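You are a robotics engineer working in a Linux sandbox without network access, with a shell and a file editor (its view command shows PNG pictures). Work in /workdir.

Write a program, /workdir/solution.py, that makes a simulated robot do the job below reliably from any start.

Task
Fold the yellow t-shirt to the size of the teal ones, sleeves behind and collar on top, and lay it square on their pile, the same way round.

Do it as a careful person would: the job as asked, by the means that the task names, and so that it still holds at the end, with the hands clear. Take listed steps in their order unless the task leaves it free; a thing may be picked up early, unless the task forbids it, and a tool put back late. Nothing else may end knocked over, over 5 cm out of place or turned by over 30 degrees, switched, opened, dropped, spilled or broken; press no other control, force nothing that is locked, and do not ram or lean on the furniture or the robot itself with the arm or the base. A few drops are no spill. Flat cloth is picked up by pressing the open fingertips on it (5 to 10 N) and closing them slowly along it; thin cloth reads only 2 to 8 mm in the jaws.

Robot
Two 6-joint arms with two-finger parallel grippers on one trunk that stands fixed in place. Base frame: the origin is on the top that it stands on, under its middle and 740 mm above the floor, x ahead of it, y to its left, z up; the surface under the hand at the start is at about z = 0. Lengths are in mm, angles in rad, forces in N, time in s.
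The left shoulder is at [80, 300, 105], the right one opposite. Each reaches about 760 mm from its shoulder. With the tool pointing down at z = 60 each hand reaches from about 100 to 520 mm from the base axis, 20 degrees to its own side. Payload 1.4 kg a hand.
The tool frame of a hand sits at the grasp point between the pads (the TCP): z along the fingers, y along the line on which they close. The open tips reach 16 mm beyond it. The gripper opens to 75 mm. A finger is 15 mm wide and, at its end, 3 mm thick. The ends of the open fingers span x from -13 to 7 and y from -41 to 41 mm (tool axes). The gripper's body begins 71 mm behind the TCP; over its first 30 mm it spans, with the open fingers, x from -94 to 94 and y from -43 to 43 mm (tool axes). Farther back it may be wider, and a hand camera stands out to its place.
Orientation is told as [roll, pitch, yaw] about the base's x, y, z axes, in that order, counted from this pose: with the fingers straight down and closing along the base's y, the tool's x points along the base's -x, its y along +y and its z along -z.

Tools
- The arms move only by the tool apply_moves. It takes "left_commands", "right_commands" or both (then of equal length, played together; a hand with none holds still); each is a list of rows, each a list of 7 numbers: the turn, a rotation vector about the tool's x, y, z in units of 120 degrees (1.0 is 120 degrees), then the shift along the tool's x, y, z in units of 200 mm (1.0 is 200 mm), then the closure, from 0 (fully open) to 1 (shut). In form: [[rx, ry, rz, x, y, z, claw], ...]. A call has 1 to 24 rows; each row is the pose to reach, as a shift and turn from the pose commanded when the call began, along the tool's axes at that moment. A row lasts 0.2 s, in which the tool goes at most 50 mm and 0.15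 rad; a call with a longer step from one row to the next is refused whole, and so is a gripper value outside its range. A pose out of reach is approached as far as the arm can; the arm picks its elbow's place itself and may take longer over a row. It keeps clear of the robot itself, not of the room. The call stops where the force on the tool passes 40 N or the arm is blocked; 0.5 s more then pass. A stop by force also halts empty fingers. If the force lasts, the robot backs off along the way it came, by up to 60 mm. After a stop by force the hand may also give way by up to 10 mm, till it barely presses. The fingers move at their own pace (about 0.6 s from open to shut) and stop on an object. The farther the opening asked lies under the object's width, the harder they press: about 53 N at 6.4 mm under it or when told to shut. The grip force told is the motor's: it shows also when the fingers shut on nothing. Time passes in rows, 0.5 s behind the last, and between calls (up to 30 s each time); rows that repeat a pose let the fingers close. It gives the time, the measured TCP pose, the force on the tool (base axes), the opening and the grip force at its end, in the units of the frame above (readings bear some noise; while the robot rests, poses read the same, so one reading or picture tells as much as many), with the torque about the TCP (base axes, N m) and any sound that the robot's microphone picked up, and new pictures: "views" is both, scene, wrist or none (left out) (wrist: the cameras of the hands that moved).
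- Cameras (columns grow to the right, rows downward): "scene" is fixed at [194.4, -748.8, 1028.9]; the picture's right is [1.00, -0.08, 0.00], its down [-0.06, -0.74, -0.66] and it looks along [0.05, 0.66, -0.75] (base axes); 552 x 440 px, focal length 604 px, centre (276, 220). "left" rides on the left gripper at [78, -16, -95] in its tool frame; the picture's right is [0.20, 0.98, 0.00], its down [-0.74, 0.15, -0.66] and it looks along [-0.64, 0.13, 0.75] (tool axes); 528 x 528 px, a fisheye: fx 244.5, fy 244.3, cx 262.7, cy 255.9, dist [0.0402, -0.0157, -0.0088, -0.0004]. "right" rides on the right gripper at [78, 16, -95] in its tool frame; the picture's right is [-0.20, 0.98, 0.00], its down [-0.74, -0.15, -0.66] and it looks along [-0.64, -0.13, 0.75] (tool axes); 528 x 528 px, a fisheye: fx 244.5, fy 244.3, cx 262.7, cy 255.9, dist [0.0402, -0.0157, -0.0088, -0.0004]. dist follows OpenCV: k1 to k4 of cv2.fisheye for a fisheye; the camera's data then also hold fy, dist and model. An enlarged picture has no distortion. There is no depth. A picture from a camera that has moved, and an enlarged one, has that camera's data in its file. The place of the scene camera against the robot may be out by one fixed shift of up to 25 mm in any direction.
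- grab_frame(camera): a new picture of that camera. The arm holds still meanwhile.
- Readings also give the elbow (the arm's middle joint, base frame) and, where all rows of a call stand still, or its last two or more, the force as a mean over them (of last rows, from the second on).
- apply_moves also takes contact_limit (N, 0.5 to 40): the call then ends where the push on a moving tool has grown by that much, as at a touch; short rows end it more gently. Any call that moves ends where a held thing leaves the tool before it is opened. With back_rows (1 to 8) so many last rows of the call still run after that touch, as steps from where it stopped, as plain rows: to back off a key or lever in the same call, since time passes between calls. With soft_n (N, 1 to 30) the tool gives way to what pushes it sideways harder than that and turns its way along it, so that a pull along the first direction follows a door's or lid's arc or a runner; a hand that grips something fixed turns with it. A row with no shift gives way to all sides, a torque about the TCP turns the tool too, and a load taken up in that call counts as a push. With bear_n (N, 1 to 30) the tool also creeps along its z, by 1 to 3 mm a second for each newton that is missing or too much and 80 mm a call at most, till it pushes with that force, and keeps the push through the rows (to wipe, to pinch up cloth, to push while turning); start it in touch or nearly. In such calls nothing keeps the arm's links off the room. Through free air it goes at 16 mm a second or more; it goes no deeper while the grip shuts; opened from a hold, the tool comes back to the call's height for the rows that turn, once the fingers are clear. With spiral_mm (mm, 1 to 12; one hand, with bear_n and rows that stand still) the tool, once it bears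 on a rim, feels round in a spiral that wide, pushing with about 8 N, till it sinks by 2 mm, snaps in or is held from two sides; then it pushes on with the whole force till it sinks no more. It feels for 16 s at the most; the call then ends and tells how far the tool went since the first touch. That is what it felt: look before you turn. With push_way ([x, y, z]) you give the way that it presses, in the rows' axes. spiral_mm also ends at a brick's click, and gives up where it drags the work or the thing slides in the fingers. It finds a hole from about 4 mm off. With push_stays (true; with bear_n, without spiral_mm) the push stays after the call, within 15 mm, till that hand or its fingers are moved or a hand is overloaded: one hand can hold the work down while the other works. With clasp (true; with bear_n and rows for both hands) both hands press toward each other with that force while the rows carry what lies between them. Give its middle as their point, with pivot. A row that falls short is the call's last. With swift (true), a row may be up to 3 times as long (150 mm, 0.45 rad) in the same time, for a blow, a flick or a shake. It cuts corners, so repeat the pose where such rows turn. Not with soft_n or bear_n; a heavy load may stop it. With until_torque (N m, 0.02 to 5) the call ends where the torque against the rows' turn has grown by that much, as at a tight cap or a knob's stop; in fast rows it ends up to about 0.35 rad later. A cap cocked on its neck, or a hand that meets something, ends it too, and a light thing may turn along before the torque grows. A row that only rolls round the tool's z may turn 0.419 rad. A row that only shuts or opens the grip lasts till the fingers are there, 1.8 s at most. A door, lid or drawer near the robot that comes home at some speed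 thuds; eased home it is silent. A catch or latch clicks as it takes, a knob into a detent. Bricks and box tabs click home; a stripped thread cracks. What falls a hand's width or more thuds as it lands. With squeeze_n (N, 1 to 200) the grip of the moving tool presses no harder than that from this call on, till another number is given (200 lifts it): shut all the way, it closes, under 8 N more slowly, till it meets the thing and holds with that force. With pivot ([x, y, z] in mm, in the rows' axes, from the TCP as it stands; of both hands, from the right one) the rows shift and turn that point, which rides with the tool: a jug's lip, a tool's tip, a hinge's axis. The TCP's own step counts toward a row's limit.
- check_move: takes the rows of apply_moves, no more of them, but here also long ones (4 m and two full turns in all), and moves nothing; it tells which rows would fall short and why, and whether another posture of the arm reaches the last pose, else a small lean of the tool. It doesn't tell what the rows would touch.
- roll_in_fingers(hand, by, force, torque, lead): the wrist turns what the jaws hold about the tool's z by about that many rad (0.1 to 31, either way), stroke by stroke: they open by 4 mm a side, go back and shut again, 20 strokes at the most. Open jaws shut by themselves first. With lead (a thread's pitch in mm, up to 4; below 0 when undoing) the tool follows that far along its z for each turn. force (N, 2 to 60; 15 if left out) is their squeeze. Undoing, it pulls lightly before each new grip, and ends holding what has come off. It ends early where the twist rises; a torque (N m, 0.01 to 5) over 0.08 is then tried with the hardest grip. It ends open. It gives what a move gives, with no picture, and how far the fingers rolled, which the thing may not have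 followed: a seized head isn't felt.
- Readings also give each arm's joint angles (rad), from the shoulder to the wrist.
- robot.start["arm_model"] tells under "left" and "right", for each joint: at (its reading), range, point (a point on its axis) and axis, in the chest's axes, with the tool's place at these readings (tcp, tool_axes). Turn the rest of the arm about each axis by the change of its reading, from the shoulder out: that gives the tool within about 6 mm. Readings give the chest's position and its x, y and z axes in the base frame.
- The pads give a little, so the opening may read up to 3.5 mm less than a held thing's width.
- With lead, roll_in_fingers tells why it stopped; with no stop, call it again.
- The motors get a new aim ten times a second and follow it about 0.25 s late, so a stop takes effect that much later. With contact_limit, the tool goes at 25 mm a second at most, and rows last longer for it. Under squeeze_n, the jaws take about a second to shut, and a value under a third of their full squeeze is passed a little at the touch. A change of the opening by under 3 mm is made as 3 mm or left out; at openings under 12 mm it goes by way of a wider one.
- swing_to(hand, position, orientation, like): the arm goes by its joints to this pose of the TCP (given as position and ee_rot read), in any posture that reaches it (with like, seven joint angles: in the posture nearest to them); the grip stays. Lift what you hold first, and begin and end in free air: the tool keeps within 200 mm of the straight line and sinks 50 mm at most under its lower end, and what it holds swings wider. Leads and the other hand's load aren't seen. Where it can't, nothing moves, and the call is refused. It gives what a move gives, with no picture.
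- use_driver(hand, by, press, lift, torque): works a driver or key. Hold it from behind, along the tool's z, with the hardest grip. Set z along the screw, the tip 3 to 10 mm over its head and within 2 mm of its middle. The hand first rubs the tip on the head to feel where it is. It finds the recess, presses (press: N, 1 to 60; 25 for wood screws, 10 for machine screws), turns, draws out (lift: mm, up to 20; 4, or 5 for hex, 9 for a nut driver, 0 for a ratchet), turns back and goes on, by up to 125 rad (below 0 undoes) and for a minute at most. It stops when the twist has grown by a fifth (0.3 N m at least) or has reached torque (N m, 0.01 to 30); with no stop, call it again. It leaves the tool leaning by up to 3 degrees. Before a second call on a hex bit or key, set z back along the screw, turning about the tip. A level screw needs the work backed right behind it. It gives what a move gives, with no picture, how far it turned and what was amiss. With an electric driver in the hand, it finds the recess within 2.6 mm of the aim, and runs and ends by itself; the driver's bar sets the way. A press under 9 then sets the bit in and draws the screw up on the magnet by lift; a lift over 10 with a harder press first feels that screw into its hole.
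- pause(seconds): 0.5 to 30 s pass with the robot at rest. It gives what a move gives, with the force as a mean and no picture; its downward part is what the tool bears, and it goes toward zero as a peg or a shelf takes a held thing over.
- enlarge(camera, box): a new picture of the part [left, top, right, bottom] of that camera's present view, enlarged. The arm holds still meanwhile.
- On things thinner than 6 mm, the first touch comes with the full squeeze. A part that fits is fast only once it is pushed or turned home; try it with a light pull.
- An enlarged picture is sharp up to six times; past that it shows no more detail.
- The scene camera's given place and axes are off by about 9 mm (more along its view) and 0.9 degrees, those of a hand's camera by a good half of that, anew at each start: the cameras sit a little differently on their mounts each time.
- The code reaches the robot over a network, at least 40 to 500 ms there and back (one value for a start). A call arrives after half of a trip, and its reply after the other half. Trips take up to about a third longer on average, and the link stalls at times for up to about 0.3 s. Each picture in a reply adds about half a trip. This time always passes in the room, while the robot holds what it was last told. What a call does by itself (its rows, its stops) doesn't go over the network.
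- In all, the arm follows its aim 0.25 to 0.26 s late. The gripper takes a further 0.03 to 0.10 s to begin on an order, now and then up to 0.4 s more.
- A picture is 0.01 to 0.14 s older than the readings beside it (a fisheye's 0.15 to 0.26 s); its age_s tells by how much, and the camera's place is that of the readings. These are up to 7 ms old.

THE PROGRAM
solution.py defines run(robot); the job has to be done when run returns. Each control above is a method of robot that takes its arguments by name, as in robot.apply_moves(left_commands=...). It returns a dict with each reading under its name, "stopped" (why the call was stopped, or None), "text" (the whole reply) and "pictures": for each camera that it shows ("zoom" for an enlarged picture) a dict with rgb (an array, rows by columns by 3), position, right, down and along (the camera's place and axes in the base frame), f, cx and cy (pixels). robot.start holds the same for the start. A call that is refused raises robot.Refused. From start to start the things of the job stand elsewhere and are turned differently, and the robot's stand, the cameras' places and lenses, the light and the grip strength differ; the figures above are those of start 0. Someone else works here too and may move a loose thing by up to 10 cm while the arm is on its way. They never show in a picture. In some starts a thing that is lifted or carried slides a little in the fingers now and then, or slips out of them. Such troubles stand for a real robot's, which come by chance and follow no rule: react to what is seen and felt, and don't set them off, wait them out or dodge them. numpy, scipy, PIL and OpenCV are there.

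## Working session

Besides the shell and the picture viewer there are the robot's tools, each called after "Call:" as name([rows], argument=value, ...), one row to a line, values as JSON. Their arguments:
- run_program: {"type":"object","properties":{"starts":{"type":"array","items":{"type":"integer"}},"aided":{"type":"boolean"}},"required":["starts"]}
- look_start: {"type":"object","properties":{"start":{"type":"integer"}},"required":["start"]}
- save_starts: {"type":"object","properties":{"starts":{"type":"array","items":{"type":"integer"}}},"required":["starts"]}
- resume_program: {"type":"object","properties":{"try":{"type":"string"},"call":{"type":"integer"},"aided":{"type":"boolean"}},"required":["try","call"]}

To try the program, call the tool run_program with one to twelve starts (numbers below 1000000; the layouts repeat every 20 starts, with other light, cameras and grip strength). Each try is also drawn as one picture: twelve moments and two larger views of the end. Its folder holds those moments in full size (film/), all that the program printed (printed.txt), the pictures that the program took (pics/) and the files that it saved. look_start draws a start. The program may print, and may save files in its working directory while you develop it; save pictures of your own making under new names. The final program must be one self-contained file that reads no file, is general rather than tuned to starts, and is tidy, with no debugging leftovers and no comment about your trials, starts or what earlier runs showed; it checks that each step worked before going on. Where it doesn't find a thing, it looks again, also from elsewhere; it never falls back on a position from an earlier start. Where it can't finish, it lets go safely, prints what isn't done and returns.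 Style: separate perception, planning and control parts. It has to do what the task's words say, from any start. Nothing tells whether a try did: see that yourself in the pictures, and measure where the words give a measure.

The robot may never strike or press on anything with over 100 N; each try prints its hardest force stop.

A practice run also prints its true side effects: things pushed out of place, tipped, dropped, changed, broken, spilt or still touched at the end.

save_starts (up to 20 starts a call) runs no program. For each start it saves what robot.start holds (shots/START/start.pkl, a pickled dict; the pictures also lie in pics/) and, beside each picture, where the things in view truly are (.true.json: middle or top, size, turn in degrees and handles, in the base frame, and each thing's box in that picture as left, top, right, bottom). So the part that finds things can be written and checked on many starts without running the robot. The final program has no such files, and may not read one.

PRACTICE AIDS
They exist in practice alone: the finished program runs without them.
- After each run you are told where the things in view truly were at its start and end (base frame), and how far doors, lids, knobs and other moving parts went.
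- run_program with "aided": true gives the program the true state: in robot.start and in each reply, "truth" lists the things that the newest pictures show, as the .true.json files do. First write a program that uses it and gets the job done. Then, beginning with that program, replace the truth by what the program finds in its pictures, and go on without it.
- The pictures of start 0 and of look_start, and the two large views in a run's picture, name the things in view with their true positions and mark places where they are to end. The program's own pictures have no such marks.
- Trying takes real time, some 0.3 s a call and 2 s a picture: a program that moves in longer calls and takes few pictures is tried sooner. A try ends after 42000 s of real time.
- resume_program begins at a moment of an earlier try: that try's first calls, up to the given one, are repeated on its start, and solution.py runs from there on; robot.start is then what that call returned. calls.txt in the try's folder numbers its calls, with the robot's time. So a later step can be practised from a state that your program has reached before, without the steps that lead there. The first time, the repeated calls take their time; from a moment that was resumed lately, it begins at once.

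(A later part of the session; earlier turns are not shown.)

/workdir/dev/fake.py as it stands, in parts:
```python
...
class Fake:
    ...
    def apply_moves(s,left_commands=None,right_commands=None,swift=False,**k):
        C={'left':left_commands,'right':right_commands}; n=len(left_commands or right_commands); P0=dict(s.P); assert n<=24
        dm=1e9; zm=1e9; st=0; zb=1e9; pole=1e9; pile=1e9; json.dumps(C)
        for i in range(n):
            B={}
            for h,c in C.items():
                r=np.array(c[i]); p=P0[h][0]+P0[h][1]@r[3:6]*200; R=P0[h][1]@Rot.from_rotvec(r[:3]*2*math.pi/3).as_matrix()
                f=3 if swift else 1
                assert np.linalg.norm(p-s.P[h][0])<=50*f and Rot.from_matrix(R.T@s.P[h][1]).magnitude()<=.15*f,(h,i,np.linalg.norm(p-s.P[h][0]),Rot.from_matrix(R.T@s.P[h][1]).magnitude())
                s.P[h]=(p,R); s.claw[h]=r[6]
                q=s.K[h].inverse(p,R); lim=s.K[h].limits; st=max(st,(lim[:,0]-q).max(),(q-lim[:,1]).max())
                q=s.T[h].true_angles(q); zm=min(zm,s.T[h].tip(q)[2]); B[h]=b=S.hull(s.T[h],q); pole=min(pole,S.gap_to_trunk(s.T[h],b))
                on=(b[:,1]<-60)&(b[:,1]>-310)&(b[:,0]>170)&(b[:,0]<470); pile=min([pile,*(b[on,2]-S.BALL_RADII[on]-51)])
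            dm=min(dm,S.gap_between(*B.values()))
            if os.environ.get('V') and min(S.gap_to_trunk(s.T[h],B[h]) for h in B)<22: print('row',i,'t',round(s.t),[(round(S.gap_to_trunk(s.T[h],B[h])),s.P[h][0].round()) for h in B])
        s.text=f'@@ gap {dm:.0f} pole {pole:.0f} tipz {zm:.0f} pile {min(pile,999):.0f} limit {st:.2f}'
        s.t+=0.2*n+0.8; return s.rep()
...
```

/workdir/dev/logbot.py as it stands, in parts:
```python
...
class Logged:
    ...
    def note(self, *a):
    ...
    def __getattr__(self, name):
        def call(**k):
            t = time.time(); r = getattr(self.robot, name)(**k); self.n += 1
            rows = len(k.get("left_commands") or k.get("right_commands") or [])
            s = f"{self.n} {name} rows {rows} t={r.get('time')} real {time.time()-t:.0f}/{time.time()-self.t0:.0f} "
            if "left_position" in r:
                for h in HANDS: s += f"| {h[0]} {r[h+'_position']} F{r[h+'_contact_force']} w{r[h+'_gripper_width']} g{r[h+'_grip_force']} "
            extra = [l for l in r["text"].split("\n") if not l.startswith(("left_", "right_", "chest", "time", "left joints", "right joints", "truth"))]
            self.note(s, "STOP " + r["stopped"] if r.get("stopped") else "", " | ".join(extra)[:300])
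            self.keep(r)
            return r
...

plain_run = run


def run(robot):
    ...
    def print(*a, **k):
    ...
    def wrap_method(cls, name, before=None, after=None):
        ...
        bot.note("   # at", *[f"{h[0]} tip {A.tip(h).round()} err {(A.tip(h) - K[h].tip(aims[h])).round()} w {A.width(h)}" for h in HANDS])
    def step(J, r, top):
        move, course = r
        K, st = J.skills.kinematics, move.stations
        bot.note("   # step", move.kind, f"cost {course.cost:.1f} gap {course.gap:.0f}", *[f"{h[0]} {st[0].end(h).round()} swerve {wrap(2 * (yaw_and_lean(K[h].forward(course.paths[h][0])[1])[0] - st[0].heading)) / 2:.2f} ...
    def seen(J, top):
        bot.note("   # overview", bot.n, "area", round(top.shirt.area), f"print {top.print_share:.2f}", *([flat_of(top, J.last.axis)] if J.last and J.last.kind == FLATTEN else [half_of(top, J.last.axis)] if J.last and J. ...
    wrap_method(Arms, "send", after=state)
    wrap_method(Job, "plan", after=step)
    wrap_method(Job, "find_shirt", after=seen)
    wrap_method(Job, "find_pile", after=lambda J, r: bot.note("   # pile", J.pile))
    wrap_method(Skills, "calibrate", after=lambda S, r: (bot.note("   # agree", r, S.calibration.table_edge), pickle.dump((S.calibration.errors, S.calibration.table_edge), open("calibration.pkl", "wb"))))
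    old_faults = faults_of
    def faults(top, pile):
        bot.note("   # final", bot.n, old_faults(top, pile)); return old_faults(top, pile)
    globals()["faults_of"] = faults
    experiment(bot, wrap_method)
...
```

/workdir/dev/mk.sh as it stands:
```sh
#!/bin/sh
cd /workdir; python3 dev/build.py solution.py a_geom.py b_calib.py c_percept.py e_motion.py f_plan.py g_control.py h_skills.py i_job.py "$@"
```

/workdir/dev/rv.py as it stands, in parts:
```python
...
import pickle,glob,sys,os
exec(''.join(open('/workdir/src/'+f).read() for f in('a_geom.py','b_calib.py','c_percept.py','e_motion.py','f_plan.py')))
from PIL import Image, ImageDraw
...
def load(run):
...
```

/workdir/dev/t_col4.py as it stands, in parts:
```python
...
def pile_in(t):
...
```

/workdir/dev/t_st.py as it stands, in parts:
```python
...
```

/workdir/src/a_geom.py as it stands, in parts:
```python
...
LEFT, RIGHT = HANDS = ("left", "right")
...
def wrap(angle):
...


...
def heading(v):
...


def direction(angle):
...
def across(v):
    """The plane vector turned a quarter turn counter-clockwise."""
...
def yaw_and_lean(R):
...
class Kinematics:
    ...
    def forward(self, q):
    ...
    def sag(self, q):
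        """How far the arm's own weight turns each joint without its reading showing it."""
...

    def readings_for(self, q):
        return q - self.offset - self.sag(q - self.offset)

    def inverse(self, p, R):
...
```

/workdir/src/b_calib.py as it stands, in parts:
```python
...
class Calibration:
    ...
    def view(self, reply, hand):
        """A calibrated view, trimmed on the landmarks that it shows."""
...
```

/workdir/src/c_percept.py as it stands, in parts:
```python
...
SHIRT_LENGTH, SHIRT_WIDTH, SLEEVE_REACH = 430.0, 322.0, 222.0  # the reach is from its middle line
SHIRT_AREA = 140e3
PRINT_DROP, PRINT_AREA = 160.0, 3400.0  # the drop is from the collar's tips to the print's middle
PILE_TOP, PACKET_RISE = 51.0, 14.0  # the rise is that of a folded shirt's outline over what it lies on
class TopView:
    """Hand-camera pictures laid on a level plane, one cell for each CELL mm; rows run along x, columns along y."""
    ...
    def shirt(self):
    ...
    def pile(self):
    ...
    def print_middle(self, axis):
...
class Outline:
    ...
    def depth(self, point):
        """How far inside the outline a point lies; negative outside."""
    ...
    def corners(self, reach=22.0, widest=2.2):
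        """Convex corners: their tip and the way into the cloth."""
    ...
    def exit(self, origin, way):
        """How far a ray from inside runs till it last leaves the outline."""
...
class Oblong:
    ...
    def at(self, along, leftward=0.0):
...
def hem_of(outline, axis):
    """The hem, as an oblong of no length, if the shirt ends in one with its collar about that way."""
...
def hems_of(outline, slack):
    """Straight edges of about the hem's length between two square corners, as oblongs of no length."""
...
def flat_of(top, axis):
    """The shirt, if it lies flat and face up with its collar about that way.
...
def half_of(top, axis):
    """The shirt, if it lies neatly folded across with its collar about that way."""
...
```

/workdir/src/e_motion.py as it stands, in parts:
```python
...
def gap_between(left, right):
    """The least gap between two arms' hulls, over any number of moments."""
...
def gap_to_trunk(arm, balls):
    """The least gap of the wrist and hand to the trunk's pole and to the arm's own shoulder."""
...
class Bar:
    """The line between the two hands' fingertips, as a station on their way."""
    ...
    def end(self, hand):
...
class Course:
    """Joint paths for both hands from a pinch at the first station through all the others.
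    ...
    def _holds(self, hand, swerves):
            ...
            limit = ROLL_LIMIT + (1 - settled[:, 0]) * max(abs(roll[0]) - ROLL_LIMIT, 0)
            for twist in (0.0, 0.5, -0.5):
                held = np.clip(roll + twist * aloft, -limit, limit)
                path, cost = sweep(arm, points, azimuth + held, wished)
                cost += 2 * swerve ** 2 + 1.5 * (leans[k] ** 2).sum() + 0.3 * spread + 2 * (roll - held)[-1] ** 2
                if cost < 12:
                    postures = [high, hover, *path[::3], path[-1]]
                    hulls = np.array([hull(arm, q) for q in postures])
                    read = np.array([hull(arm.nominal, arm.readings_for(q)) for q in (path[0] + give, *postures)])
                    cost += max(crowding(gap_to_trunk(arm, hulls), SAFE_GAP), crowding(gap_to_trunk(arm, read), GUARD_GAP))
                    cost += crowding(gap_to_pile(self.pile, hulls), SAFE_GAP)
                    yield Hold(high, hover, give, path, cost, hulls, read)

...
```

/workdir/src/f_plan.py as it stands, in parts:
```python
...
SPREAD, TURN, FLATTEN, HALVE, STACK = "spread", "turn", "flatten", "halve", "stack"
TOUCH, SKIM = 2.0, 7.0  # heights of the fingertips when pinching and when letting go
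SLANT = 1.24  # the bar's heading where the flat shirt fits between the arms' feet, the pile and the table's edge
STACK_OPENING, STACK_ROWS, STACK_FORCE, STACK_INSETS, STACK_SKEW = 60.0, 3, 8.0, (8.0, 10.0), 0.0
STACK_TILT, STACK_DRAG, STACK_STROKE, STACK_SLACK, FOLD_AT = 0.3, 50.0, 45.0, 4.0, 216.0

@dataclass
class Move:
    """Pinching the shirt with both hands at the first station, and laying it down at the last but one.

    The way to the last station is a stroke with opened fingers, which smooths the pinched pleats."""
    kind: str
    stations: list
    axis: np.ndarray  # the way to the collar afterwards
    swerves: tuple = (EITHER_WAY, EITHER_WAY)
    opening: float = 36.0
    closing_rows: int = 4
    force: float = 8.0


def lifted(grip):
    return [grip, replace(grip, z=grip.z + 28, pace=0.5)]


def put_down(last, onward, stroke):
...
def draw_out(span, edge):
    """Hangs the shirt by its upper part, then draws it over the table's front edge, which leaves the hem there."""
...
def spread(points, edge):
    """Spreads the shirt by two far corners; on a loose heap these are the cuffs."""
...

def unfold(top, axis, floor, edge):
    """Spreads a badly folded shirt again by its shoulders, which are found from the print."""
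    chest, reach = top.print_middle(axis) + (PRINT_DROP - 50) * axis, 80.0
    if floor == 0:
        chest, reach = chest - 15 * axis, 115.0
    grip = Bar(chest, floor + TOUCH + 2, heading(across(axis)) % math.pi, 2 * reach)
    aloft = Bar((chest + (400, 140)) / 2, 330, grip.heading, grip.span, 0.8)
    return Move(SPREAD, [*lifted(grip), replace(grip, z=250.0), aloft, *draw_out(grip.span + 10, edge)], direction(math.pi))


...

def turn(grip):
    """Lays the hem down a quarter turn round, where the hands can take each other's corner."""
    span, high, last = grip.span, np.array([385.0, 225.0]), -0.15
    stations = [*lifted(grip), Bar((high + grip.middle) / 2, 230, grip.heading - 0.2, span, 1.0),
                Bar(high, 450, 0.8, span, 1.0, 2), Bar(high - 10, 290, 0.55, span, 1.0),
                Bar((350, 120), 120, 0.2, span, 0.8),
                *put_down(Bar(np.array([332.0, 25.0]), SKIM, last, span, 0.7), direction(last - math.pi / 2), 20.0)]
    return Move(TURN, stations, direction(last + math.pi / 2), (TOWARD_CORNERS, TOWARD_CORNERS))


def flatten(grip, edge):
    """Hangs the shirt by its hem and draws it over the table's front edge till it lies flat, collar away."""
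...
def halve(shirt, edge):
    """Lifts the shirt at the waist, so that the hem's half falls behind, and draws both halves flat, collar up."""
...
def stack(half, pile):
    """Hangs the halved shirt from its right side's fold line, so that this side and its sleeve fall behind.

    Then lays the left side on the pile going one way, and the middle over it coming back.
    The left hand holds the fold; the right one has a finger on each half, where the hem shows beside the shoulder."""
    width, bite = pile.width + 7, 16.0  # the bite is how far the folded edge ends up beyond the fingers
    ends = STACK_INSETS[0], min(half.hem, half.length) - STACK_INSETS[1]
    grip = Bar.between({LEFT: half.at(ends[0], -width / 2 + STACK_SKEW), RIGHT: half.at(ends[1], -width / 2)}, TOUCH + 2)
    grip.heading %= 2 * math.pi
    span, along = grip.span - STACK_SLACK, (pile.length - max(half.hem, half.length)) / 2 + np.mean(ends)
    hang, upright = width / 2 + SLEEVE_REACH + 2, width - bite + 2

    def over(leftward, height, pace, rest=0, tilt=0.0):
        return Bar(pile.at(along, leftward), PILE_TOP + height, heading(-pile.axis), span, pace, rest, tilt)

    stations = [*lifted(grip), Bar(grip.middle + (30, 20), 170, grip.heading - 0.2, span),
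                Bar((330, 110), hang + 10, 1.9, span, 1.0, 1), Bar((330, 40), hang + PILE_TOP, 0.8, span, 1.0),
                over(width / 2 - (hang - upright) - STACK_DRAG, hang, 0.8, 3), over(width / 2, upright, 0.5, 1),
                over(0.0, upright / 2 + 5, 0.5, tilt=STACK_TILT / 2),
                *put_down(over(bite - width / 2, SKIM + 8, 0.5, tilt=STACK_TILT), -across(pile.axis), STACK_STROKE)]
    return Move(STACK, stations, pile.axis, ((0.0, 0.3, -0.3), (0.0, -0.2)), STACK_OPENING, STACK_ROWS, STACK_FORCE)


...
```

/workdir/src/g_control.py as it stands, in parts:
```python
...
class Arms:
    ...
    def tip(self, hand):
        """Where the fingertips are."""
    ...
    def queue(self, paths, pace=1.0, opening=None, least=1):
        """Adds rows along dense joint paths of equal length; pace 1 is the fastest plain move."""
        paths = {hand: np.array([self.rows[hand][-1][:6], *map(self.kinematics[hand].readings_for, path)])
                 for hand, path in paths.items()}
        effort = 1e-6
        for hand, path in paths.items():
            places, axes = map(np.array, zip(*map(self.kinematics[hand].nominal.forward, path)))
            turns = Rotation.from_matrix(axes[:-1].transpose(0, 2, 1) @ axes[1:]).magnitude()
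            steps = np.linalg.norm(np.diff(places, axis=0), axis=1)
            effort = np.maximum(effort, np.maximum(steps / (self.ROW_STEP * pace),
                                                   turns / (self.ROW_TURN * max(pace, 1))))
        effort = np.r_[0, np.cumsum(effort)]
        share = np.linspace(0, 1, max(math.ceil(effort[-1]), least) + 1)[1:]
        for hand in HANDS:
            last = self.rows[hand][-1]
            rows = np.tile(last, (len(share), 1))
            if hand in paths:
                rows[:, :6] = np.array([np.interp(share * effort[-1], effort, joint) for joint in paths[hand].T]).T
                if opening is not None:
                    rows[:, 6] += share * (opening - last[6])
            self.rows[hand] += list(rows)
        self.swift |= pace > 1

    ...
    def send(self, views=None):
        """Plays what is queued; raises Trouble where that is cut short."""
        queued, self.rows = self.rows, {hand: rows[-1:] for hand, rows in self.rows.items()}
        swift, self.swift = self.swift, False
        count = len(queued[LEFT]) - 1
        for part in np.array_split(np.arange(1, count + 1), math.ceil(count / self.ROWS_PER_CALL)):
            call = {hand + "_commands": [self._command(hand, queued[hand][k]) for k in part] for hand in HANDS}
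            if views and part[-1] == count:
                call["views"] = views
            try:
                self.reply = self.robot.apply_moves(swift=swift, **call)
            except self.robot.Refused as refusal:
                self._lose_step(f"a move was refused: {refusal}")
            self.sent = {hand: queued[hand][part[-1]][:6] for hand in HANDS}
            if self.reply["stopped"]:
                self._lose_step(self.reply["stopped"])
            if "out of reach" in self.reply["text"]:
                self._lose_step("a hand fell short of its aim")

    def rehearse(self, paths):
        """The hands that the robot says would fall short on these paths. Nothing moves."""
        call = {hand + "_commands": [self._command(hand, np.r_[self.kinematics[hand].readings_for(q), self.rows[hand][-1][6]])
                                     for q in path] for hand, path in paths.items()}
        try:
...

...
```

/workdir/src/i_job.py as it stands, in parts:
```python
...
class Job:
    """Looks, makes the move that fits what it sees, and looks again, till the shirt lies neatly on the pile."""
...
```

```bash
cd /workdir/dev; for n in 16 18 22; do echo == $n; sed -n '/# final/,$p' ../runs/010_start$n/log.txt | sed -E 's/real [0-9/]+ //; s/apply_moves //' | cut -c1-200 | sed -n 3,10p; done; echo; for n in 14 15 16 17 18 20 22 23; do echo -n "$n: "; sed -n '/# step stack/,$p' ../runs/010_start$n/log.txt | grep "# at" | sed -n '2,6p' | sed -E 's/.* w ([0-9.]+) r tip.* w ([0-9.]+)/\1,\2/' | tr '\n' ' '; echo; done
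```

```text
== 16
   # step spread cost 1.1 gap 36 l [ 271. -105.] swerve -0.00 r [ 269. -265.] swerve -0.00
40 rows 15 t=147.9 | l [270.6, -101.6, 133.5] F[-1.0, 2.6, -0.6] w36.3 g0.1 | r [262.3, -278.2, 129.7] F[-0.3, -0.3, 0.4] w36.1 g0.1   
   # at l tip [ 271. -105.  115.] err [-0.  0.  1.] w 36.3 r tip [ 270. -265.  117.] err [1. 0. 3.] w 36.1
41 rows 16 t=152.5 | l [268.4, -97.0, 75.4] F[1.3, -2.3, 4.0] w2.3 g31.3 | r [255.7, -285.2, 72.6] F[0.2, 0.2, -0.4] w0.0 g42.8   
   # at l tip [ 269. -100.   57.] err [ 3. -6. 10.] w 2.3 r tip [ 263. -272.   59.] err [-1. -1. -0.] w 0.0
   # print Looking again, as the right hand caught no cloth
42 rows 8 t=159.6 | l [295.6, -99.0, 206.0] F[-7.3, 10.1, -8.0] w36.1 g0.1 | r [285.1, -279.2, 197.2] F[3.5, 1.3, 3.0] w36.1 g0.0   
   # at l tip [ 296. -105.  190.] err [-1. -0.  0.] w 36.1 r tip [ 292. -265.  186.] err [-2.  0. -3.] w 36.1
== 18
   # step spread cost 1.1 gap 38 l [ 284. -114.] swerve 0.00 r [ 290. -274.] swerve -0.00
40 rows 14 t=151.8 | l [284.6, -121.0, 130.9] F[1.4, -2.7, -0.3] w35.9 g0.1 | r [291.3, -282.6, 134.0] F[3.3, 0.5, 3.4] w36.1 g0.0   
   # at l tip [ 283. -116.  109.] err [-1. -2. -5.] w 35.9 r tip [ 291. -275.  115.] err [ 1. -1.  1.] w 36.1
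41 rows 17 t=156.6 | l [282.4, -112.3, 80.8] F[1.3, -1.0, 4.9] w2.9 g36.6 | r [282.3, -283.1, 77.1] F[5.4, 0.5, 0.6] w0.0 g39.4   
   # at l tip [ 281. -107.   60.] err [  7. -16.  21.] w 2.9 r tip [ 282. -277.   59.] err [-1. -1. -1.] w 0.0
   # print Looking again, as the right hand caught no cloth
42 rows 8 t=159.0 | l [311.3, -118.0, 211.2] F[-6.9, 7.8, -5.8] w35.9 g0.1 | r [312.2, -282.7, 206.6] F[0.0, 1.1, -2.4] w35.9 g0.1   
   # at l tip [ 310. -115.  191.] err [ 0. -1.  2.] w 35.9 r tip [ 315. -275.  187.] err [ 1. -1. -2.] w 35.9
== 22
   # step spread cost 1.1 gap 41 l [ 289. -108.] swerve 0.30 r [ 281. -267.] swerve 0.00
41 rows 14 t=158.1 | l [284.6, -108.9, 134.8] F[1.7, -2.5, 1.1] w35.7 g0.1 | r [270.7, -278.8, 132.1] F[-0.5, -1.1, 1.4] w36.3 g0.1   
   # at l tip [ 290. -109.  113.] err [ 1. -1. -1.] w 35.7 r tip [ 277. -270.  118.] err [-4. -3.  4.] w 36.3
42 rows 16 t=162.9 | l [273.2, -100.1, 77.8] F[-0.4, 0.6, 3.3] w3.6 g53.8 | r [266.6, -278.4, 74.4] F[0.2, 0.1, -1.2] w0.0 g38.6   
   # at l tip [279. -99.  56.] err [  1. -13.  16.] w 3.6 r tip [ 272. -270.   59.] err [-1. -0. -1.] w 0.0
   # print Looking again, as the right hand caught no cloth
43 rows 8 t=165.8 | l [310.3, -109.1, 212.2] F[-8.0, 10.1, -8.6] w35.7 g0.0 | r [302.4, -276.6, 197.5] F[0.1, 0.3, -3.4] w36.0 g0.0   
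   # at l tip [ 315. -110.  191.] err [ 1. -3.  2.] w 35.7 r tip [ 307. -268.  188.] err [ 1. -1. -1.] w 36.0

14: 3.6,5.0 3.4,3.9 3.1,3.6 3.1,3.6 3.1,3.6 
15: 2.9,4.8 2.6,4.2 2.6,4.1 2.6,3.9 2.6,3.7 
16: 4.4,3.5 3.9,3.0 3.7,3.0 3.7,2.8 3.5,2.8 
17: 4.4,4.2 4.2,4.0 4.0,4.0 4.0,4.0 4.0,4.0 
18: 3.8,4.2 3.6,4.0 2.9,3.8 2.9,3.8 2.9,3.8 
20: 3.8,5.3 3.4,4.6 3.4,4.2 3.4,4.2 3.0,4.2 
22: 4.8,3.0 4.5,2.7 4.2,2.7 4.2,2.7 4.2,2.7 
23: 4.6,3.4 4.2,3.4 4.2,3.0 4.2,3.0 3.8,3.0 
```

```bash
cd /workdir/src; cat > /tmp/ed.py <<'E'
def sub(f,a,b):
    f='/workdir/src/'+f; s=open(f).read(); assert s.count(a)==1,(f,a,s.count(a)); open(f,'w').write(s.replace(a,b))
def between(f,a,b,new):
    f='/workdir/src/'+f; s=open(f).read(); i=s.index(a); j=s.index(b,i) if b else len(s); open(f,'w').write(s[:i]+new+s[j:])
E
python3 - <<'E'
exec(open('/tmp/ed.py').read())
between('f_plan.py','STACK_OPENING, STACK_ROWS','\n\n@dataclass','''STACK_OPENING, STACK_ROWS, STACK_INSETS, STACK_RAKE = 60.0, 6, (8.0, 17.0), 0.07
STACK_TILT, STACK_DRAG, STACK_STROKE, STACK_SLACK, FOLD_AT = 0.3, 50.0, 45.0, 4.0, 216.0
''')
sub('f_plan.py','    force: float = 8.0\n','')
sub('f_plan.py','replace(grip, z=grip.z + 28, pace=0.5)','replace(grip, z=grip.z + 28, pace=0.5)')
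between('f_plan.py','def unfold(','def turn(','''def unfold(top, axis, z, edge):
    """Spreads a badly folded shirt again by its shoulders, which are found from the print."""
    chest = top.print_middle(axis) + (PRINT_DROP - 55) * axis
    left, right = (min(top.shirt.exit(chest, s * across(axis)) - 18, 115.0) for s in (1, -1))
    grip = Bar(chest + (left - right) / 2 * across(axis), z, heading(across(axis)) % math.pi, max(left + right, 120.0))
    aloft = Bar((chest + (400, 140)) / 2, 330, grip.heading, grip.span, 0.8)
    return Move(SPREAD, [*lifted(grip), replace(grip, z=250.0), aloft, *draw_out(grip.span + 15, edge)], direction(math.pi))


def hem_grip(outline, hem, left_first, edge):
    """Pinch points at the hem's corners; left_first gives the left hand the corner to the left of the axis."""
    points = {}
    for hand, side in zip(HANDS, (1, -1) if left_first else (-1, 1)):
        choices = [hem.at(12 + more / 2, side * (hem.width / 2 - 12 - more)) for more in range(0, 40, 2)]
        points[hand] = next((p for p in choices if outline.depth(p) > 9 and p[0] < edge - 15), choices[-1])
    grip = Bar.between(points, TOUCH)
    return replace(grip, heading=1.5 + wrap(grip.heading - 1.5))


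''')
between('f_plan.py','    span, high, last = grip.span','                *put_down(Bar(np.array([332.0','''    span, high, last = grip.span, np.array([345.0, 235.0]), -0.15
    stations = [*lifted(grip), Bar((high + grip.middle) / 2, 230, grip.heading - 0.2, span, 1.0),
                Bar(high, 450, 0.65, span, 1.0, 2), Bar(high - 10, 290, 0.45, span, 1.0),
                Bar((335, 120), 120, 0.15, span, 0.8),
''')
between('f_plan.py','    width, bite = pile.width + 7',None,'''    width = pile.width + 7
    ends = STACK_INSETS[0], min(half.hem - 10, half.length - STACK_INSETS[1])
    grip = Bar.between({LEFT: half.at(ends[0], -width / 2), RIGHT: half.at(ends[1], -width / 2)}, TOUCH + 2)
    grip.heading, grip.tilts = grip.heading % (2 * math.pi), (0.0, STACK_RAKE)
    span, along = grip.span - STACK_SLACK, (pile.length - max(half.hem, half.length)) / 2 + np.mean(ends)
    hang, upright, far, near = width / 2 + SLEEVE_REACH + 2, width + 4, width / 2 + 10, 8.5 - width / 2

    def over(leftward, height, pace, rest=0, tilt=0.0):
        return Bar(pile.at(along, leftward), PILE_TOP + height, heading(-pile.axis), span, pace, rest, (tilt, tilt))

    stations = [*lifted(grip), Bar(grip.middle + (30, 20), 170, grip.heading - 0.2, span),
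                Bar((330, 110), hang + 10, 1.9, span, 1.0, 1), Bar((330, 40), hang + PILE_TOP, 0.8, span, 1.0),
                over(far - (hang - upright) - STACK_DRAG, hang, 0.8, 3), over(far, upright, 0.5, 1),
                over((far + near) / 2, upright / 2 + 5, 0.5, tilt=STACK_TILT / 2),
                *put_down(over(near, SKIM + 8, 0.5, tilt=STACK_TILT), -across(pile.axis), STACK_STROKE)]
    return Move(STACK, stations, pile.axis, ((0.0, 0.3, -0.3), (0.0, -0.2)), STACK_OPENING, STACK_ROWS)


def hem_moves(top, last, edge):
    """Yields the move that takes the shirt by its hem, if that shows."""
    expected = last and hem_of(top.shirt, last.axis)
    others = [hem for slack in (30.0, 50.0) for hem in hems_of(top.shirt, slack) if hem.foot[0] < edge - 8]
    if hem := expected or next(iter(others), None):
        face_up = (expected and last.kind == TURN) or top.print_share > 0.45
        grip, crossed = (hem_grip(top.shirt, hem, left_first, edge) for left_first in (face_up, not face_up))
        if abs(grip.heading - 1.5) < 2.1:
            yield flatten(grip, edge)
        if abs(crossed.heading - 1.5) < 2.1:
            yield turn(crossed)


def spread_moves(top, last, edge):
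    """Yields moves that take the shirt by two far corners, but not by the two that it has just been spread by."""
    outline = top.shirt
    ways = direction(np.linspace(0, 2 * math.pi, 8, endpoint=False)).T
    extremes = [(outline.points[np.argmax(outline.points @ way)], -way) for way in ways]
    released = [last.stations[-2].end(hand) for hand in HANDS] if last and last.kind == SPREAD else None
    for tips in outline.corners(), extremes:
        points = sorted((tip + 16 * inward for tip, inward in tips if tip[0] < edge - 10), key=lambda point: -point[1])
        for pair in sorted(itertools.combinations(points, 2), key=lambda pair: -math.dist(*pair))[:5]:
            if released is None or max(map(math.dist, pair, released)) > 90:
                yield spread(pair, edge)


def moves_for(top, last, pile, edge):
    """Yields the moves that fit what is seen after the last move, those that get furthest first."""
    kind = last and last.kind
    if kind == FLATTEN and (flat := flat_of(top, last.axis)):
        yield halve(flat, edge)
    if kind == HALVE and (half := half_of(top, last.axis)):
        yield stack(half, pile)
    if kind in (HALVE, STACK):
        if top.print_share > 0.4:
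            yield unfold(top, last.axis, PILE_TOP + 9 if kind == STACK else TOUCH + 2, edge)
    elif top.shirt.area > (0.75 if kind == FLATTEN else 0.4) * SHIRT_AREA:
        yield from hem_moves(top, last, edge)
    yield from spread_moves(top, last, edge)
''')
E
cd ../dev; cat > t_plan.py <<'E'
# re-plans every logged step from saved views: python3 t_plan.py run starts
from rv import *
import re,time
from t_col4 import pile_in
def steps(run):
    R,K,C=load(run); t=open(f'/workdir/runs/{run}/log.txt').read(); pile=pile_in(t); last=None
    for m in list(re.finditer(r'# (overview|final) (\d+) [^\n]*\n(?:\s+# print[^\n]*\n)?(?:\s+# step (\w+).*? l \[(.*?)\].*? r \[(.*?)\])?',t))[:6]:
        views=[C.view(R[max(j for j in R if j<=int(m.group(2)))],h) for h in HANDS]
        top=TopView(views[1:],65.) if m.group(1)=='final' else TopView(views,3.) if last else TopView(views,0.,strict=True)
        t0=time.time(); fails=0
        for mv in moves_for(top,last,pile,C.table_edge[0]):
            try: c=Course(K,mv.stations,pile,mv.swerves); break
            except OutOfReach: fails+=1
        yield K,top,mv,c,m,fails,time.time()-t0; last=mv
        if m.group(3)!=mv.kind or m.group(1)=='final': break
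def gaps(K,c):
    H=c.holds; return np.round([gap_between(H[LEFT].hulls,H[RIGHT].hulls),gap_between(H[LEFT].read_hulls,H[RIGHT].read_hulls),min(gap_to_trunk(K[h],H[h].hulls) for h in HANDS),min(gap_to_trunk(K[h],H[h].read_hulls) for h in HANDS)])
if __name__=='__main__':
  for n in sys.argv[2:]:
    for K,top,mv,c,m,fails,dt in steps(f'{sys.argv[1]}_start{n}'):
        old=[np.array(list(map(float,g.split()))) for g in m.groups()[3:]] if m.group(3) else [0,0]
        print(n,m.group(3),'>',mv.kind,f'fails {fails} cost {c.cost:.1f} t {dt:.1f}',gaps(K,c),*[(mv.stations[0].end(h)-o).round() for h,o in zip(HANDS,old)],'swerve',np.round([wrap(2*(yaw_and_lean(K[h].forward(c.paths[h][0])[1])[0]-mv.stations[0].heading))/2 for h in HANDS],2))
E
python3 t_plan.py 010 12 13 15 19 21 22
```

```text
12 spread > spread fails 0 cost 0.9 t 2.7 [39. 42. 38. 50.] [ 0. -0.] [-0.  0.] swerve [0.  0.3]
12 flatten > flatten fails 0 cost 1.1 t 2.9 [45. 59. 27. 20.] [5. 4.] [ 3. -3.] swerve [-0.25  0.25]
12 halve > halve fails 0 cost 0.4 t 2.1 [58. 79. 75. 95.] [-0. -0.] [-0.  0.] swerve [0.3 0.3]
12 stack > stack fails 0 cost 3.6 t 2.0 [27. 27. 24. 31.] [-0. -0.] [-7.  2.] swerve [-0.  0.]
12 None > spread fails 3 cost 0.3 t 6.6 [40. 55. 59. 71.] [358. 343.] [319. 147.] swerve [0. 0.]
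13 spread > spread fails 0 cost 0.5 t 2.5 [42. 32. 68. 64.] [-0.  0.] [0. 0.] swerve [ 0.3 -0.3]
13 turn > turn fails 0 cost 1.3 t 2.0 [42. 32. 64. 64.] [4. 2.] [ 2. -4.] swerve [ 0.  -0.3]
13 flatten > flatten fails 0 cost 2.5 t 2.2 [34. 22. 33. 27.] [-4. -4.] [7. 0.] swerve [ 0.  -0.3]
13 flatten > spread fails 0 cost 0.7 t 1.8 [74. 70. 60. 53.] [17. 91.] [ 0. -3.] swerve [0.3 0. ]
15 spread > spread fails 0 cost 0.3 t 2.3 [39. 36. 59. 54.] [-0. -0.] [0. 0.] swerve [0.3 0. ]
15 turn > turn fails 0 cost 1.4 t 1.9 [36. 40. 72. 74.] [1. 6.] [2. 5.] swerve [-0.  -0.3]
15 flatten > flatten fails 0 cost 1.7 t 2.1 [37. 32. 39. 39.] [  7. -10.] [ 5. -6.] swerve [ 0.  -0.3]
15 halve > halve fails 0 cost 0.2 t 1.8 [61. 56. 75. 69.] [0. 0.] [-0. -0.] swerve [0.  0.3]
15 stack > stack fails 0 cost 1.8 t 1.3 [44. 44. 32. 32.] [-3. -7.] [-2.  1.] swerve [0.3 0. ]
15 None > spread fails 0 cost 1.9 t 3.6 [33. 35. 33. 32.] [ 252. -119.] [ 243. -239.] swerve [ 0.  -0.3]
19 spread > spread fails 0 cost 0.4 t 2.4 [35. 42. 59. 61.] [ 0. -0.] [-0.  0.] swerve [0.3 0. ]
19 turn > turn fails 0 cost 1.1 t 1.8 [37. 39. 64. 74.] [5. 3.] [ 4. -5.] swerve [ 0.  -0.3]
19 flatten > flatten fails 0 cost 2.3 t 2.0 [33. 38. 17. 23.] [  4. -13.] [ 2. -3.] swerve [ 0.3 -0.3]
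19 halve > halve fails 0 cost 0.1 t 1.9 [73. 67. 54. 62.] [-0.  0.] [0. 0.] swerve [0. 0.]
19 stack > stack fails 0 cost 1.3 t 1.2 [41. 43. 31. 29.] [-4.  1.] [-3.  1.] swerve [ 0. -0.]
19 turn > spread fails 0 cost 2.5 t 3.3 [36. 44. 26. 25.] [-280. -138.] [-165.   25.] swerve [-0.3  0.3]
21 spread > spread fails 0 cost 0.3 t 1.9 [34. 29. 59. 66.] [-0.  0.] [0. 0.] swerve [0. 0.]
21 turn > turn fails 0 cost 1.2 t 1.3 [41. 43. 64. 73.] [5. 4.] [ 3. -5.] swerve [ 0.  -0.3]
21 turn > flatten fails 0 cost 4.0 t 1.5 [56. 54. 41. 44.] [-293. -292.] [5. 1.] swerve [0.   0.25]
22 spread > spread fails 0 cost 0.8 t 1.8 [31. 33. 59. 70.] [0. 0.] [ 0. -0.] swerve [0.3 0. ]
22 flatten > flatten fails 0 cost 1.0 t 1.9 [54. 74. 33. 30.] [5. 4.] [ 3. -4.] swerve [-0.25 -0.3 ]
22 halve > halve fails 0 cost 0.1 t 1.6 [70. 69. 54. 63.] [-0. -0.] [-0. -0.] swerve [0. 0.]
22 stack > stack fails 0 cost 2.9 t 1.1 [30. 42. 24. 24.] [ 0. -0.] [-7.  2.] swerve [-0. -0.]
22 spread > spread fails 0 cost 1.6 t 2.4 [38. 31. 27. 21.] [ 4. -9.] [ 6. 25.] swerve [ 0.3 -0. ]
```

```bash
cd /workdir/dev; python3 - <<'E'
exec(open('/tmp/ed.py').read())
sub('f_plan.py','hem.at(12 + more / 2, side * (hem.width / 2 - 12 - more))','hem.at(16 + more / 2, side * (hem.width / 2 - 15 - more))')
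sub('../dev/logbot.py','''f"cost {course.cost:.1f} gap {course.gap:.0f}"''','''f"cost {course.cost:.1f} gap {gap_between(*[x.hulls for x in course.holds.values()]):.0f}/{gap_between(*[x.read_hulls for x in course.holds.values()]):.0f}"''')
sub('../dev/logbot.py','wrap_method(Job, "plan", after=step)','wrap_method(Job, "approach", after=step)\n    wrap_method(Skills, "approach", after=lambda S, r, *a: r and bot.note("   # ruled out", r))')
sub('../dev/logbot.py','''        bot.note("   # final", bot.n, old_faults(top, pile)); return old_faults(top, pile)''','''        found = old_faults(top, pile); bot.note("   # final", bot.n, found)
        if FORCED and not found: return [FORCED.pop()]
        FORCED.clear(); return found''')
sub('../dev/logbot.py','plain_run = run\n','plain_run = run\nFORCED = []\n')
sub('../dev/logbot.py','''if not l.startswith(("left_", "right_", "chest", "time", "left joints", "right joints", "truth"))]''','''if not l.startswith(("left_", "right_", "chest", "time", "left joints", "right joints", "truth"))]
            if name == "check_move": extra = [r["text"][:300]]''')
E
cat > e8.py <<'E'


VARIANTS = {24 + k: dict(STACK_RAKE=rake, STACK_OPENING=opening) for k, (rake, opening) in enumerate(
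    [(0.07, 60.0)] * 4 + [(0.0, 60.0)] * 2 + [(0.14, 60.0)] * 2 + [(0.07, 72.0)] * 4)}


def experiment(bot, wrap_method):
    Job.ROUNDS, Job.ROUNDS_TO_REFOLD = 11, 6
    FORCED.append("a second fold is practised")
E
./mk.sh dev/logbot.py dev/e8.py; cd /workdir; sed -i 's/^seq=\[tops\[k\] for k in (.heap.,.spread.,.turn.,.flatten.)\].*/seq=[tops[k] for k in ("heap","spread","turn","flatten")]+([bad] if n%2 else [tops["half"]])+[tops[k] for k in ("spread","turn","flatten","half")]*2/' dev/f7.py; python3 dev/fake.py 2 f7.py 2>&1 | grep -v "# at" | sed -E 's/\| l .*@@/@@/' | cut -c1-150 | sed -n '14,120p'
```

```text
10  rows 6 t=26.8 @@ gap 183 pole 125 tipz 277 pile 359 limit 0.00
11 swing_to rows 0 t=27.8 | l [262.9, 438.6, 333.1]  | r [295.2, 71.9, 471.5] 
12 swing_to rows 0 t=28.8 | l [262.9, 438.6, 333.1]  | r [296.0, 71.6, 471.8] 
   # agree 1 [510.   0.]
13  rows 9 t=31.4 @@ gap 290 pole 165 tipz 343 pile 392 limit 0.00
   # pile Oblong(foot=array([ 414.23, -172.15]), axis=array([-1.  , -0.04]), length=np.float64(212.48511072203522), width=np.float64(170.1095726123231
14  rows 6 t=33.4 @@ gap 161 pole 146 tipz 458 pile 397 limit 0.00
   # overview 14 area 27476 print 0.00
15  rows 6 t=35.4 @@ gap 30 pole 73 tipz 137 pile 312 limit 0.00
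16 check_move rows 21 t=35.4 | l [357.3, 261.5, 153.8]  | r [176.6, 154.2, 156.1] 
   # step spread cost 0.7 gap 31/28 l [360. 262.] swerve -0.00 r [179. 153.] swerve -0.00
17  rows 4 t=37.0 @@ gap 31 pole 83 tipz 47 pile 999 limit 0.00
18  rows 16 t=41.0 @@ gap 32 pole 86 tipz -25 pile 227 limit 0.00
19  rows 17 t=45.2 @@ gap 31 pole 72 tipz 2 pile 235 limit 0.00
20  rows 4 t=46.8 @@ gap 252 pole 227 tipz 360 pile 302 limit 0.00
21  rows 22 t=52.0 @@ gap 155 pole 60 tipz 12 pile 92 limit 0.00
22  rows 18 t=56.4 @@ gap 152 pole 59 tipz 12 pile 354 limit 0.00
   # overview 22 area 104867 print 0.87
23  rows 8 t=58.8 @@ gap 137 pole 153 tipz 137 pile 136 limit 0.00
24 check_move rows 22 t=58.8 | l [466.0, 320.8, 151.7]  | r [448.7, 33.2, 150.5] 
   # step turn cost 1.4 gap 37/33 l [467. 317.] swerve -0.25 r [448.  36.] swerve -0.00
25  rows 4 t=60.4 @@ gap 150 pole 315 tipz 47 pile 73 limit 0.00
26  rows 16 t=64.4 @@ gap 149 pole 320 tipz -31 pile 6 limit 0.00
27  rows 20 t=69.2 @@ gap 133 pole 70 tipz 2 pile 28 limit 0.00
28  rows 18 t=73.6 @@ gap 37 pole 66 tipz 7 pile 999 limit 0.00
29  rows 19 t=78.2 @@ gap 37 pole 87 tipz 7 pile 318 limit 0.00
   # overview 29 area 79281 print 0.70
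30  rows 23 t=83.6 @@ gap 29 pole 45 tipz 137 pile 126 limit 0.00
31 check_move rows 21 t=83.6 | l [199.6, 38.1, 155.6]  | r [468.4, 7.7, 151.6] 
   # step flatten cost 2.2 gap 29/28 l [204.  41.] swerve 0.00 r [470.   5.] swerve -0.30
32  rows 4 t=85.2 @@ gap 34 pole 45 tipz 47 pile 121 limit 0.00
33  rows 18 t=89.6 @@ gap 46 pole 43 tipz -33 pile 115 limit 0.00
34  rows 24 t=95.2 @@ gap 49 pole 45 tipz 2 pile 121 limit 0.00
35  rows 22 t=100.4 @@ gap 52 pole 35 tipz 7 pile 158 limit 0.00
36  rows 23 t=105.8 @@ gap 32 pole 24 tipz 7 pile 335 limit 0.00
   # overview 36 area 128677 print 1.02 Oblong(foot=array([136.32, 241.25]), axis=array([ 0.96, -0.27]), length=430.0, width=np.float64(313.1280173593
37  rows 8 t=108.2 @@ gap 113 pole 134 tipz 137 pile 180 limit 0.00
38 check_move rows 21 t=108.2 | l [383.4, 324.8, 153.4]  | r [302.5, 40.2, 154.4] 
   # step halve cost 0.1 gap 66/64 l [385. 325.] swerve 0.00 r [303.  39.] swerve 0.00
39  rows 4 t=109.8 @@ gap 72 pole 204 tipz 47 pile 182 limit 0.00
40  rows 14 t=113.4 @@ gap 67 pole 209 tipz -20 pile 174 limit 0.00
41  rows 15 t=117.2 @@ gap 72 pole 209 tipz 2 pile 150 limit 0.00
42  rows 19 t=121.8 @@ gap 66 pole 82 tipz 9 pile 117 limit 0.00
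43  rows 22 t=127.0 @@ gap 66 pole 56 tipz 9 pile 262 limit 0.00
   # pile Oblong(foot=array([ 414.23, -172.15]), axis=array([-1.  , -0.04]), length=np.float64(212.48511072203522), width=np.float64(170.1095726123231
44  rows 6 t=129.0 @@ gap 161 pole 146 tipz 458 pile 397 limit 0.00
   # overview 44 area 76141 print 1.08 Half(foot=array([219.68, 227.83]), axis=array([ 0.96, -0.29]), length=np.float64(214.35110352548944), width=314
45  rows 19 t=133.6 @@ gap 40 pole 77 tipz 139 pile 219 limit 0.00
46 check_move rows 22 t=133.6 | l [194.0, 139.4, 154.4]  | r [382.2, 86.4, 155.4] 
   # step stack cost 1.5 gap 47/47 l [201. 141.] swerve 0.00 r [382.  85.] swerve 0.00
47  rows 4 t=135.2 @@ gap 51 pole 76 tipz 49 pile 168 limit 0.00
48  rows 18 t=139.6 @@ gap 52 pole 59 tipz -28 pile 160 limit 0.00
49  rows 16 t=143.6 @@ gap 54 pole 27 tipz 4 pile 148 limit 0.00
50  rows 17 t=147.8 @@ gap 80 pole 74 tipz 327 pile 275 limit 0.00
51  rows 11 t=150.8 @@ gap 64 pole 38 tipz 232 pile 159 limit 0.00
52  rows 13 t=154.2 @@ gap 63 pole 30 tipz 66 pile 3 limit 0.00
53  rows 14 t=157.8 @@ gap 49 pole 31 tipz 66 pile 3 limit 0.00
54  rows 13 t=161.2 @@ gap 127 pole 140 tipz 253 pile 190 limit 0.00
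   # final 54 ["its edges are off the pile's"]
   # print Folding the shirt again, as its edges are off the pile's
55  rows 10 t=164.0 @@ gap 50 pole 85 tipz 195 pile 134 limit 0.00
56 check_move rows 21 t=164.0 | l [241.6, -101.8, 212.9]  | r [244.9, -272.2, 209.5] 
   # step spread cost 1.0 gap 41/37 l [ 241. -106.] swerve 0.00 r [ 247. -267.] swerve 0.00
57  rows 4 t=165.6 @@ gap 39 pole 87 tipz 105 pile 48 limit 0.00
58  rows 17 t=169.8 @@ gap 41 pole 85 tipz 24 pile -32 limit 0.00
59  rows 20 t=174.6 @@ gap 41 pole 79 tipz 60 pile 3 limit 0.00
60  rows 4 t=176.2 @@ gap 123 pole 231 tipz 360 pile 275 limit 0.00
61  rows 21 t=181.2 @@ gap 42 pole 56 tipz 12 pile 143 limit 0.00
62  rows 22 t=186.4 @@ gap 40 pole 53 tipz 12 pile 317 limit 0.15
   # overview 62 area 104867 print 0.87
63  rows 8 t=188.8 @@ gap 137 pole 153 tipz 137 pile 136 limit 0.00
64 check_move rows 22 t=188.8 | l [466.0, 320.8, 151.7]  | r [448.7, 33.2, 150.5] 
   # step turn cost 1.4 gap 37/33 l [467. 317.] swerve -0.25 r [448.  36.] swerve -0.00
65  rows 4 t=190.4 @@ gap 150 pole 315 tipz 47 pile 73 limit 0.00
66  rows 16 t=194.4 @@ gap 149 pole 320 tipz -31 pile 6 limit 0.00
67  rows 20 t=199.2 @@ gap 133 pole 70 tipz 2 pile 28 limit 0.00
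68  rows 18 t=203.6 @@ gap 37 pole 66 tipz 7 pile 999 limit 0.00
69  rows 19 t=208.2 @@ gap 37 pole 87 tipz 7 pile 318 limit 0.00
   # overview 69 area 79281 print 0.70
70  rows 23 t=213.6 @@ gap 29 pole 45 tipz 137 pile 126 limit 0.00
71 check_move rows 21 t=213.6 | l [199.6, 38.1, 155.6]  | r [468.4, 7.7, 151.6] 
   # step flatten cost 2.2 gap 29/28 l [204.  41.] swerve 0.00 r [470.   5.] swerve -0.30
72  rows 4 t=215.2 @@ gap 34 pole 45 tipz 47 pile 121 limit 0.00
73  rows 18 t=219.6 @@ gap 46 pole 43 tipz -33 pile 115 limit 0.00
74  rows 24 t=225.2 @@ gap 49 pole 45 tipz 2 pile 121 limit 0.00
75  rows 22 t=230.4 @@ gap 52 pole 35 tipz 7 pile 158 limit 0.00
76  rows 23 t=235.8 @@ gap 32 pole 24 tipz 7 pile 335 limit 0.00
   # overview 76 area 128677 print 1.02 Oblong(foot=array([136.32, 241.25]), axis=array([ 0.96, -0.27]), length=430.0, width=np.float64(313.1280173593
77  rows 8 t=238.2 @@ gap 113 pole 134 tipz 137 pile 180 limit 0.00
78 check_move rows 21 t=238.2 | l [383.4, 324.8, 153.4]  | r [302.5, 40.2, 154.4] 
   # step halve cost 0.1 gap 66/64 l [385. 325.] swerve 0.00 r [303.  39.] swerve 0.00
79  rows 4 t=239.8 @@ gap 72 pole 204 tipz 47 pile 182 limit 0.00
80  rows 14 t=243.4 @@ gap 67 pole 209 tipz -20 pile 174 limit 0.00
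81  rows 15 t=247.2 @@ gap 72 pole 209 tipz 2 pile 150 limit 0.00
82  rows 19 t=251.8 @@ gap 66 pole 82 tipz 9 pile 117 limit 0.00
83  rows 22 t=257.0 @@ gap 66 pole 56 tipz 9 pile 262 limit 0.00
   # pile Oblong(foot=array([ 414.23, -172.15]), axis=array([-1.  , -0.04]), length=np.float64(212.48511072203522), width=np.float64(170.1095726123231
84  rows 6 t=259.0 @@ gap 161 pole 146 tipz 458 pile 397 limit 0.00
   # overview 84 area 76141 print 1.08 Half(foot=array([219.68, 227.83]), axis=array([ 0.96, -0.29]), length=np.float64(214.35110352548944), width=314
85  rows 19 t=263.6 @@ gap 40 pole 77 tipz 139 pile 219 limit 0.00
86 check_move rows 22 t=263.6 | l [194.0, 139.4, 154.4]  | r [382.2, 86.4, 155.4] 
   # step stack cost 1.5 gap 47/47 l [201. 141.] swerve 0.00 r [382.  85.] swerve 0.00
87  rows 4 t=265.2 @@ gap 51 pole 76 tipz 49 pile 168 limit 0.00
88  rows 18 t=269.6 @@ gap 52 pole 59 tipz -28 pile 160 limit 0.00
89  rows 16 t=273.6 @@ gap 54 pole 27 tipz 4 pile 148 limit 0.00
90  rows 17 t=277.8 @@ gap 80 pole 74 tipz 327 pile 275 limit 0.00
91  rows 11 t=280.8 @@ gap 64 pole 38 tipz 232 pile 159 limit 0.00
```

```bash
cd /workdir; sed -i "s/^            dm=min(dm,S.gap_between(\*B.values()))/&\n            if os.environ.get('L') and st>0.005: print('lim',round(s.t),i,[(s.K[h].inverse(*s.P[h]).round(2),s.P[h][0].round()) for h in B])/" dev/fake.py; L=1 python3 dev/fake.py 2 f7.py 2>&1 | grep "^lim" | head -8; python3 -c "
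import pickle;s=pickle.load(open('shots/0/start.pkl','rb'));print(s['arm_model']['left']['range'])"
```

```text
lim 181 6 [(array([-0.27, -0.33,  2.19,  1.61,  1.06, -2.04]), array([197., 288., 111.])), (array([ 1.29,  0.54,  1.16,  1.14,  1.51, -0.15]), array([178., 121., 117.]))]
lim 181 7 [(array([-0.29, -0.38,  2.08,  1.69,  1.02, -2.05]), array([205., 287., 145.])), (array([ 1.26,  0.59,  0.94,  1.31,  1.5 , -0.17]), array([189., 120., 151.]))]
lim 181 8 [(array([-0.29, -0.36,  1.95,  1.67,  1.03, -1.68]), array([218., 297., 169.])), (array([1.23, 0.56, 0.91, 1.3 , 1.5 , 0.02]), array([197., 122., 175.]))]
lim 181 9 [(array([-0.29, -0.33,  1.82,  1.64,  1.04, -1.31]), array([232., 301., 194.])), (array([1.19, 0.52, 0.89, 1.29, 1.49, 0.22]), array([205., 124., 199.]))]
lim 181 10 [(array([-0.28, -0.3 ,  1.7 ,  1.61,  1.05, -0.94]), array([248., 300., 222.])), (array([1.15, 0.49, 0.86, 1.28, 1.49, 0.41]), array([214., 126., 225.]))]
lim 181 11 [(array([-0.28, -0.27,  1.57,  1.58,  1.06, -0.58]), array([262., 294., 251.])), (array([1.12, 0.45, 0.83, 1.27, 1.48, 0.6 ]), array([224., 127., 252.]))]
lim 181 12 [(array([-0.27, -0.24,  1.45,  1.56,  1.07, -0.21]), array([278., 286., 281.])), (array([1.08, 0.42, 0.81, 1.26, 1.48, 0.8 ]), array([234., 126., 281.]))]
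lim 181 13 [(array([-0.27, -0.21,  1.32,  1.54,  1.07,  0.15]), array([295., 277., 315.])), (array([1.05, 0.38, 0.78, 1.25, 1.48, 0.99]), array([245., 124., 311.]))]
[[-2.58309, 3.01942], [-1.53589, 2.05949], [0.0, 0.0], [0.03491, 3.05433], [-1.53589, 1.53589], [0.03491, 3.10669], [-2.05949, 2.05949]]
```

```bash
cd /workdir; python3 - <<'E'
exec(open('/tmp/ed.py').read())
sub('g_control.py','''*map(self.kinematics[hand].readings_for, path)])''','''*map(self.kinematics[hand].aim_for, path)])''')
sub('g_control.py','''self.kinematics[hand].readings_for(q), self.rows''','''self.kinematics[hand].aim_for(q), self.rows''')
sub('e_motion.py','arm.readings_for(q)','arm.aim_for(q)')
sub('a_geom.py','''    def readings_for(self, q):
        return q - self.offset - self.sag(q - self.offset)
''','''    def aim_for(self, q):
        """The readings, within the joints' ranges, at which the arm truly has these angles."""
        return np.clip(q - self.offset - self.sag(q - self.offset), *(self.limits + (0.015, -0.015)).T)
''')
E
dev/mk.sh dev/logbot.py dev/e8.py; L=1 python3 dev/fake.py 2 f7.py 2>&1 | grep -E "^lim|print|Trace|Error" | head; python3 dev/fake.py 3 f7.py 28 2>&1 | grep -E "print|Trace|Error|step|STOP" | cut -c1-140 | head -20
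```

```text
   # overview 14 area 27476 print 0.00
   # overview 22 area 104867 print 0.87
   # overview 29 area 79281 print 0.70
   # overview 36 area 128677 print 1.02 Oblong(foot=array([136.32, 241.25]), axis=array([ 0.96, -0.27]), length=430.0, width=np.float64(313.1280173593885))
   # overview 44 area 76141 print 1.08 Half(foot=array([219.68, 227.83]), axis=array([ 0.96, -0.29]), length=np.float64(214.35110352548944), width=314.0, hem=np.float64(214.29109167741652))
   # print Folding the shirt again, as its edges are off the pile's
   # overview 62 area 104867 print 0.87
   # overview 69 area 79281 print 0.70
   # overview 76 area 128677 print 1.02 Oblong(foot=array([136.32, 241.25]), axis=array([ 0.96, -0.27]), length=430.0, width=np.float64(313.1280173593885))
   # overview 84 area 76141 print 1.08 Half(foot=array([219.68, 227.83]), axis=array([ 0.96, -0.29]), length=np.float64(214.35110352548944), width=314.0, hem=np.float64(214.29109167741652))
   # overview 14 area 27476 print 0.00
   # step spread cost 0.7 gap 31/28 l [360. 262.] swerve -0.00 r [179. 153.] swerve 0.00
   # overview 22 area 104867 print 0.87
   # step turn cost 1.4 gap 37/33 l [467. 317.] swerve -0.25 r [448.  36.] swerve -0.00
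28  rows 18 t=73.6 | l [472.8, 6.0, 19.9]  | r [186.4, 51.3, 26.2]   STOP test stop @@ gap 37 pole 66 tipz 7 pile 999 limit 0.00
   # print Looking again, as test stop
   # overview 35 area 79281 print 0.70
   # step flatten cost 2.3 gap 29/27 l [204.  41.] swerve 0.00 r [470.   5.] swerve -0.30
   # overview 42 area 128677 print 1.02 Oblong(foot=array([136.32, 241.25]), axis=array([ 0.96, -0.27]), length=430.0, width=np.float64(313.
   # step halve cost 0.1 gap 66/64 l [385. 325.] swerve 0.00 r [303.  39.] swerve -0.00
   # overview 50 area 76794 print 1.11 None
   # step spread cost 0.3 gap 59/53 l [431. 281.] swerve 0.00 r [357.  64.] swerve -0.00
   # overview 58 area 104867 print 0.87
   # step turn cost 1.4 gap 37/33 l [467. 317.] swerve -0.25 r [448.  36.] swerve -0.00
   # overview 65 area 79281 print 0.70
   # step flatten cost 2.3 gap 29/27 l [204.  41.] swerve 0.00 r [470.   5.] swerve -0.30
   # overview 72 area 128677 print 1.02 Oblong(foot=array([136.32, 241.25]), axis=array([ 0.96, -0.27]), length=430.0, width=np.float64(313.
   # step halve cost 0.1 gap 66/64 l [385. 325.] swerve 0.00 r [303.  39.] swerve -0.00
   # overview 80 area 76141 print 1.08 Half(foot=array([219.68, 227.83]), axis=array([ 0.96, -0.29]), length=np.float64(214.35110352548944),
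   # step stack cost 1.5 gap 47/47 l [201. 141.] swerve -0.00 r [382.  85.] swerve -0.00
```

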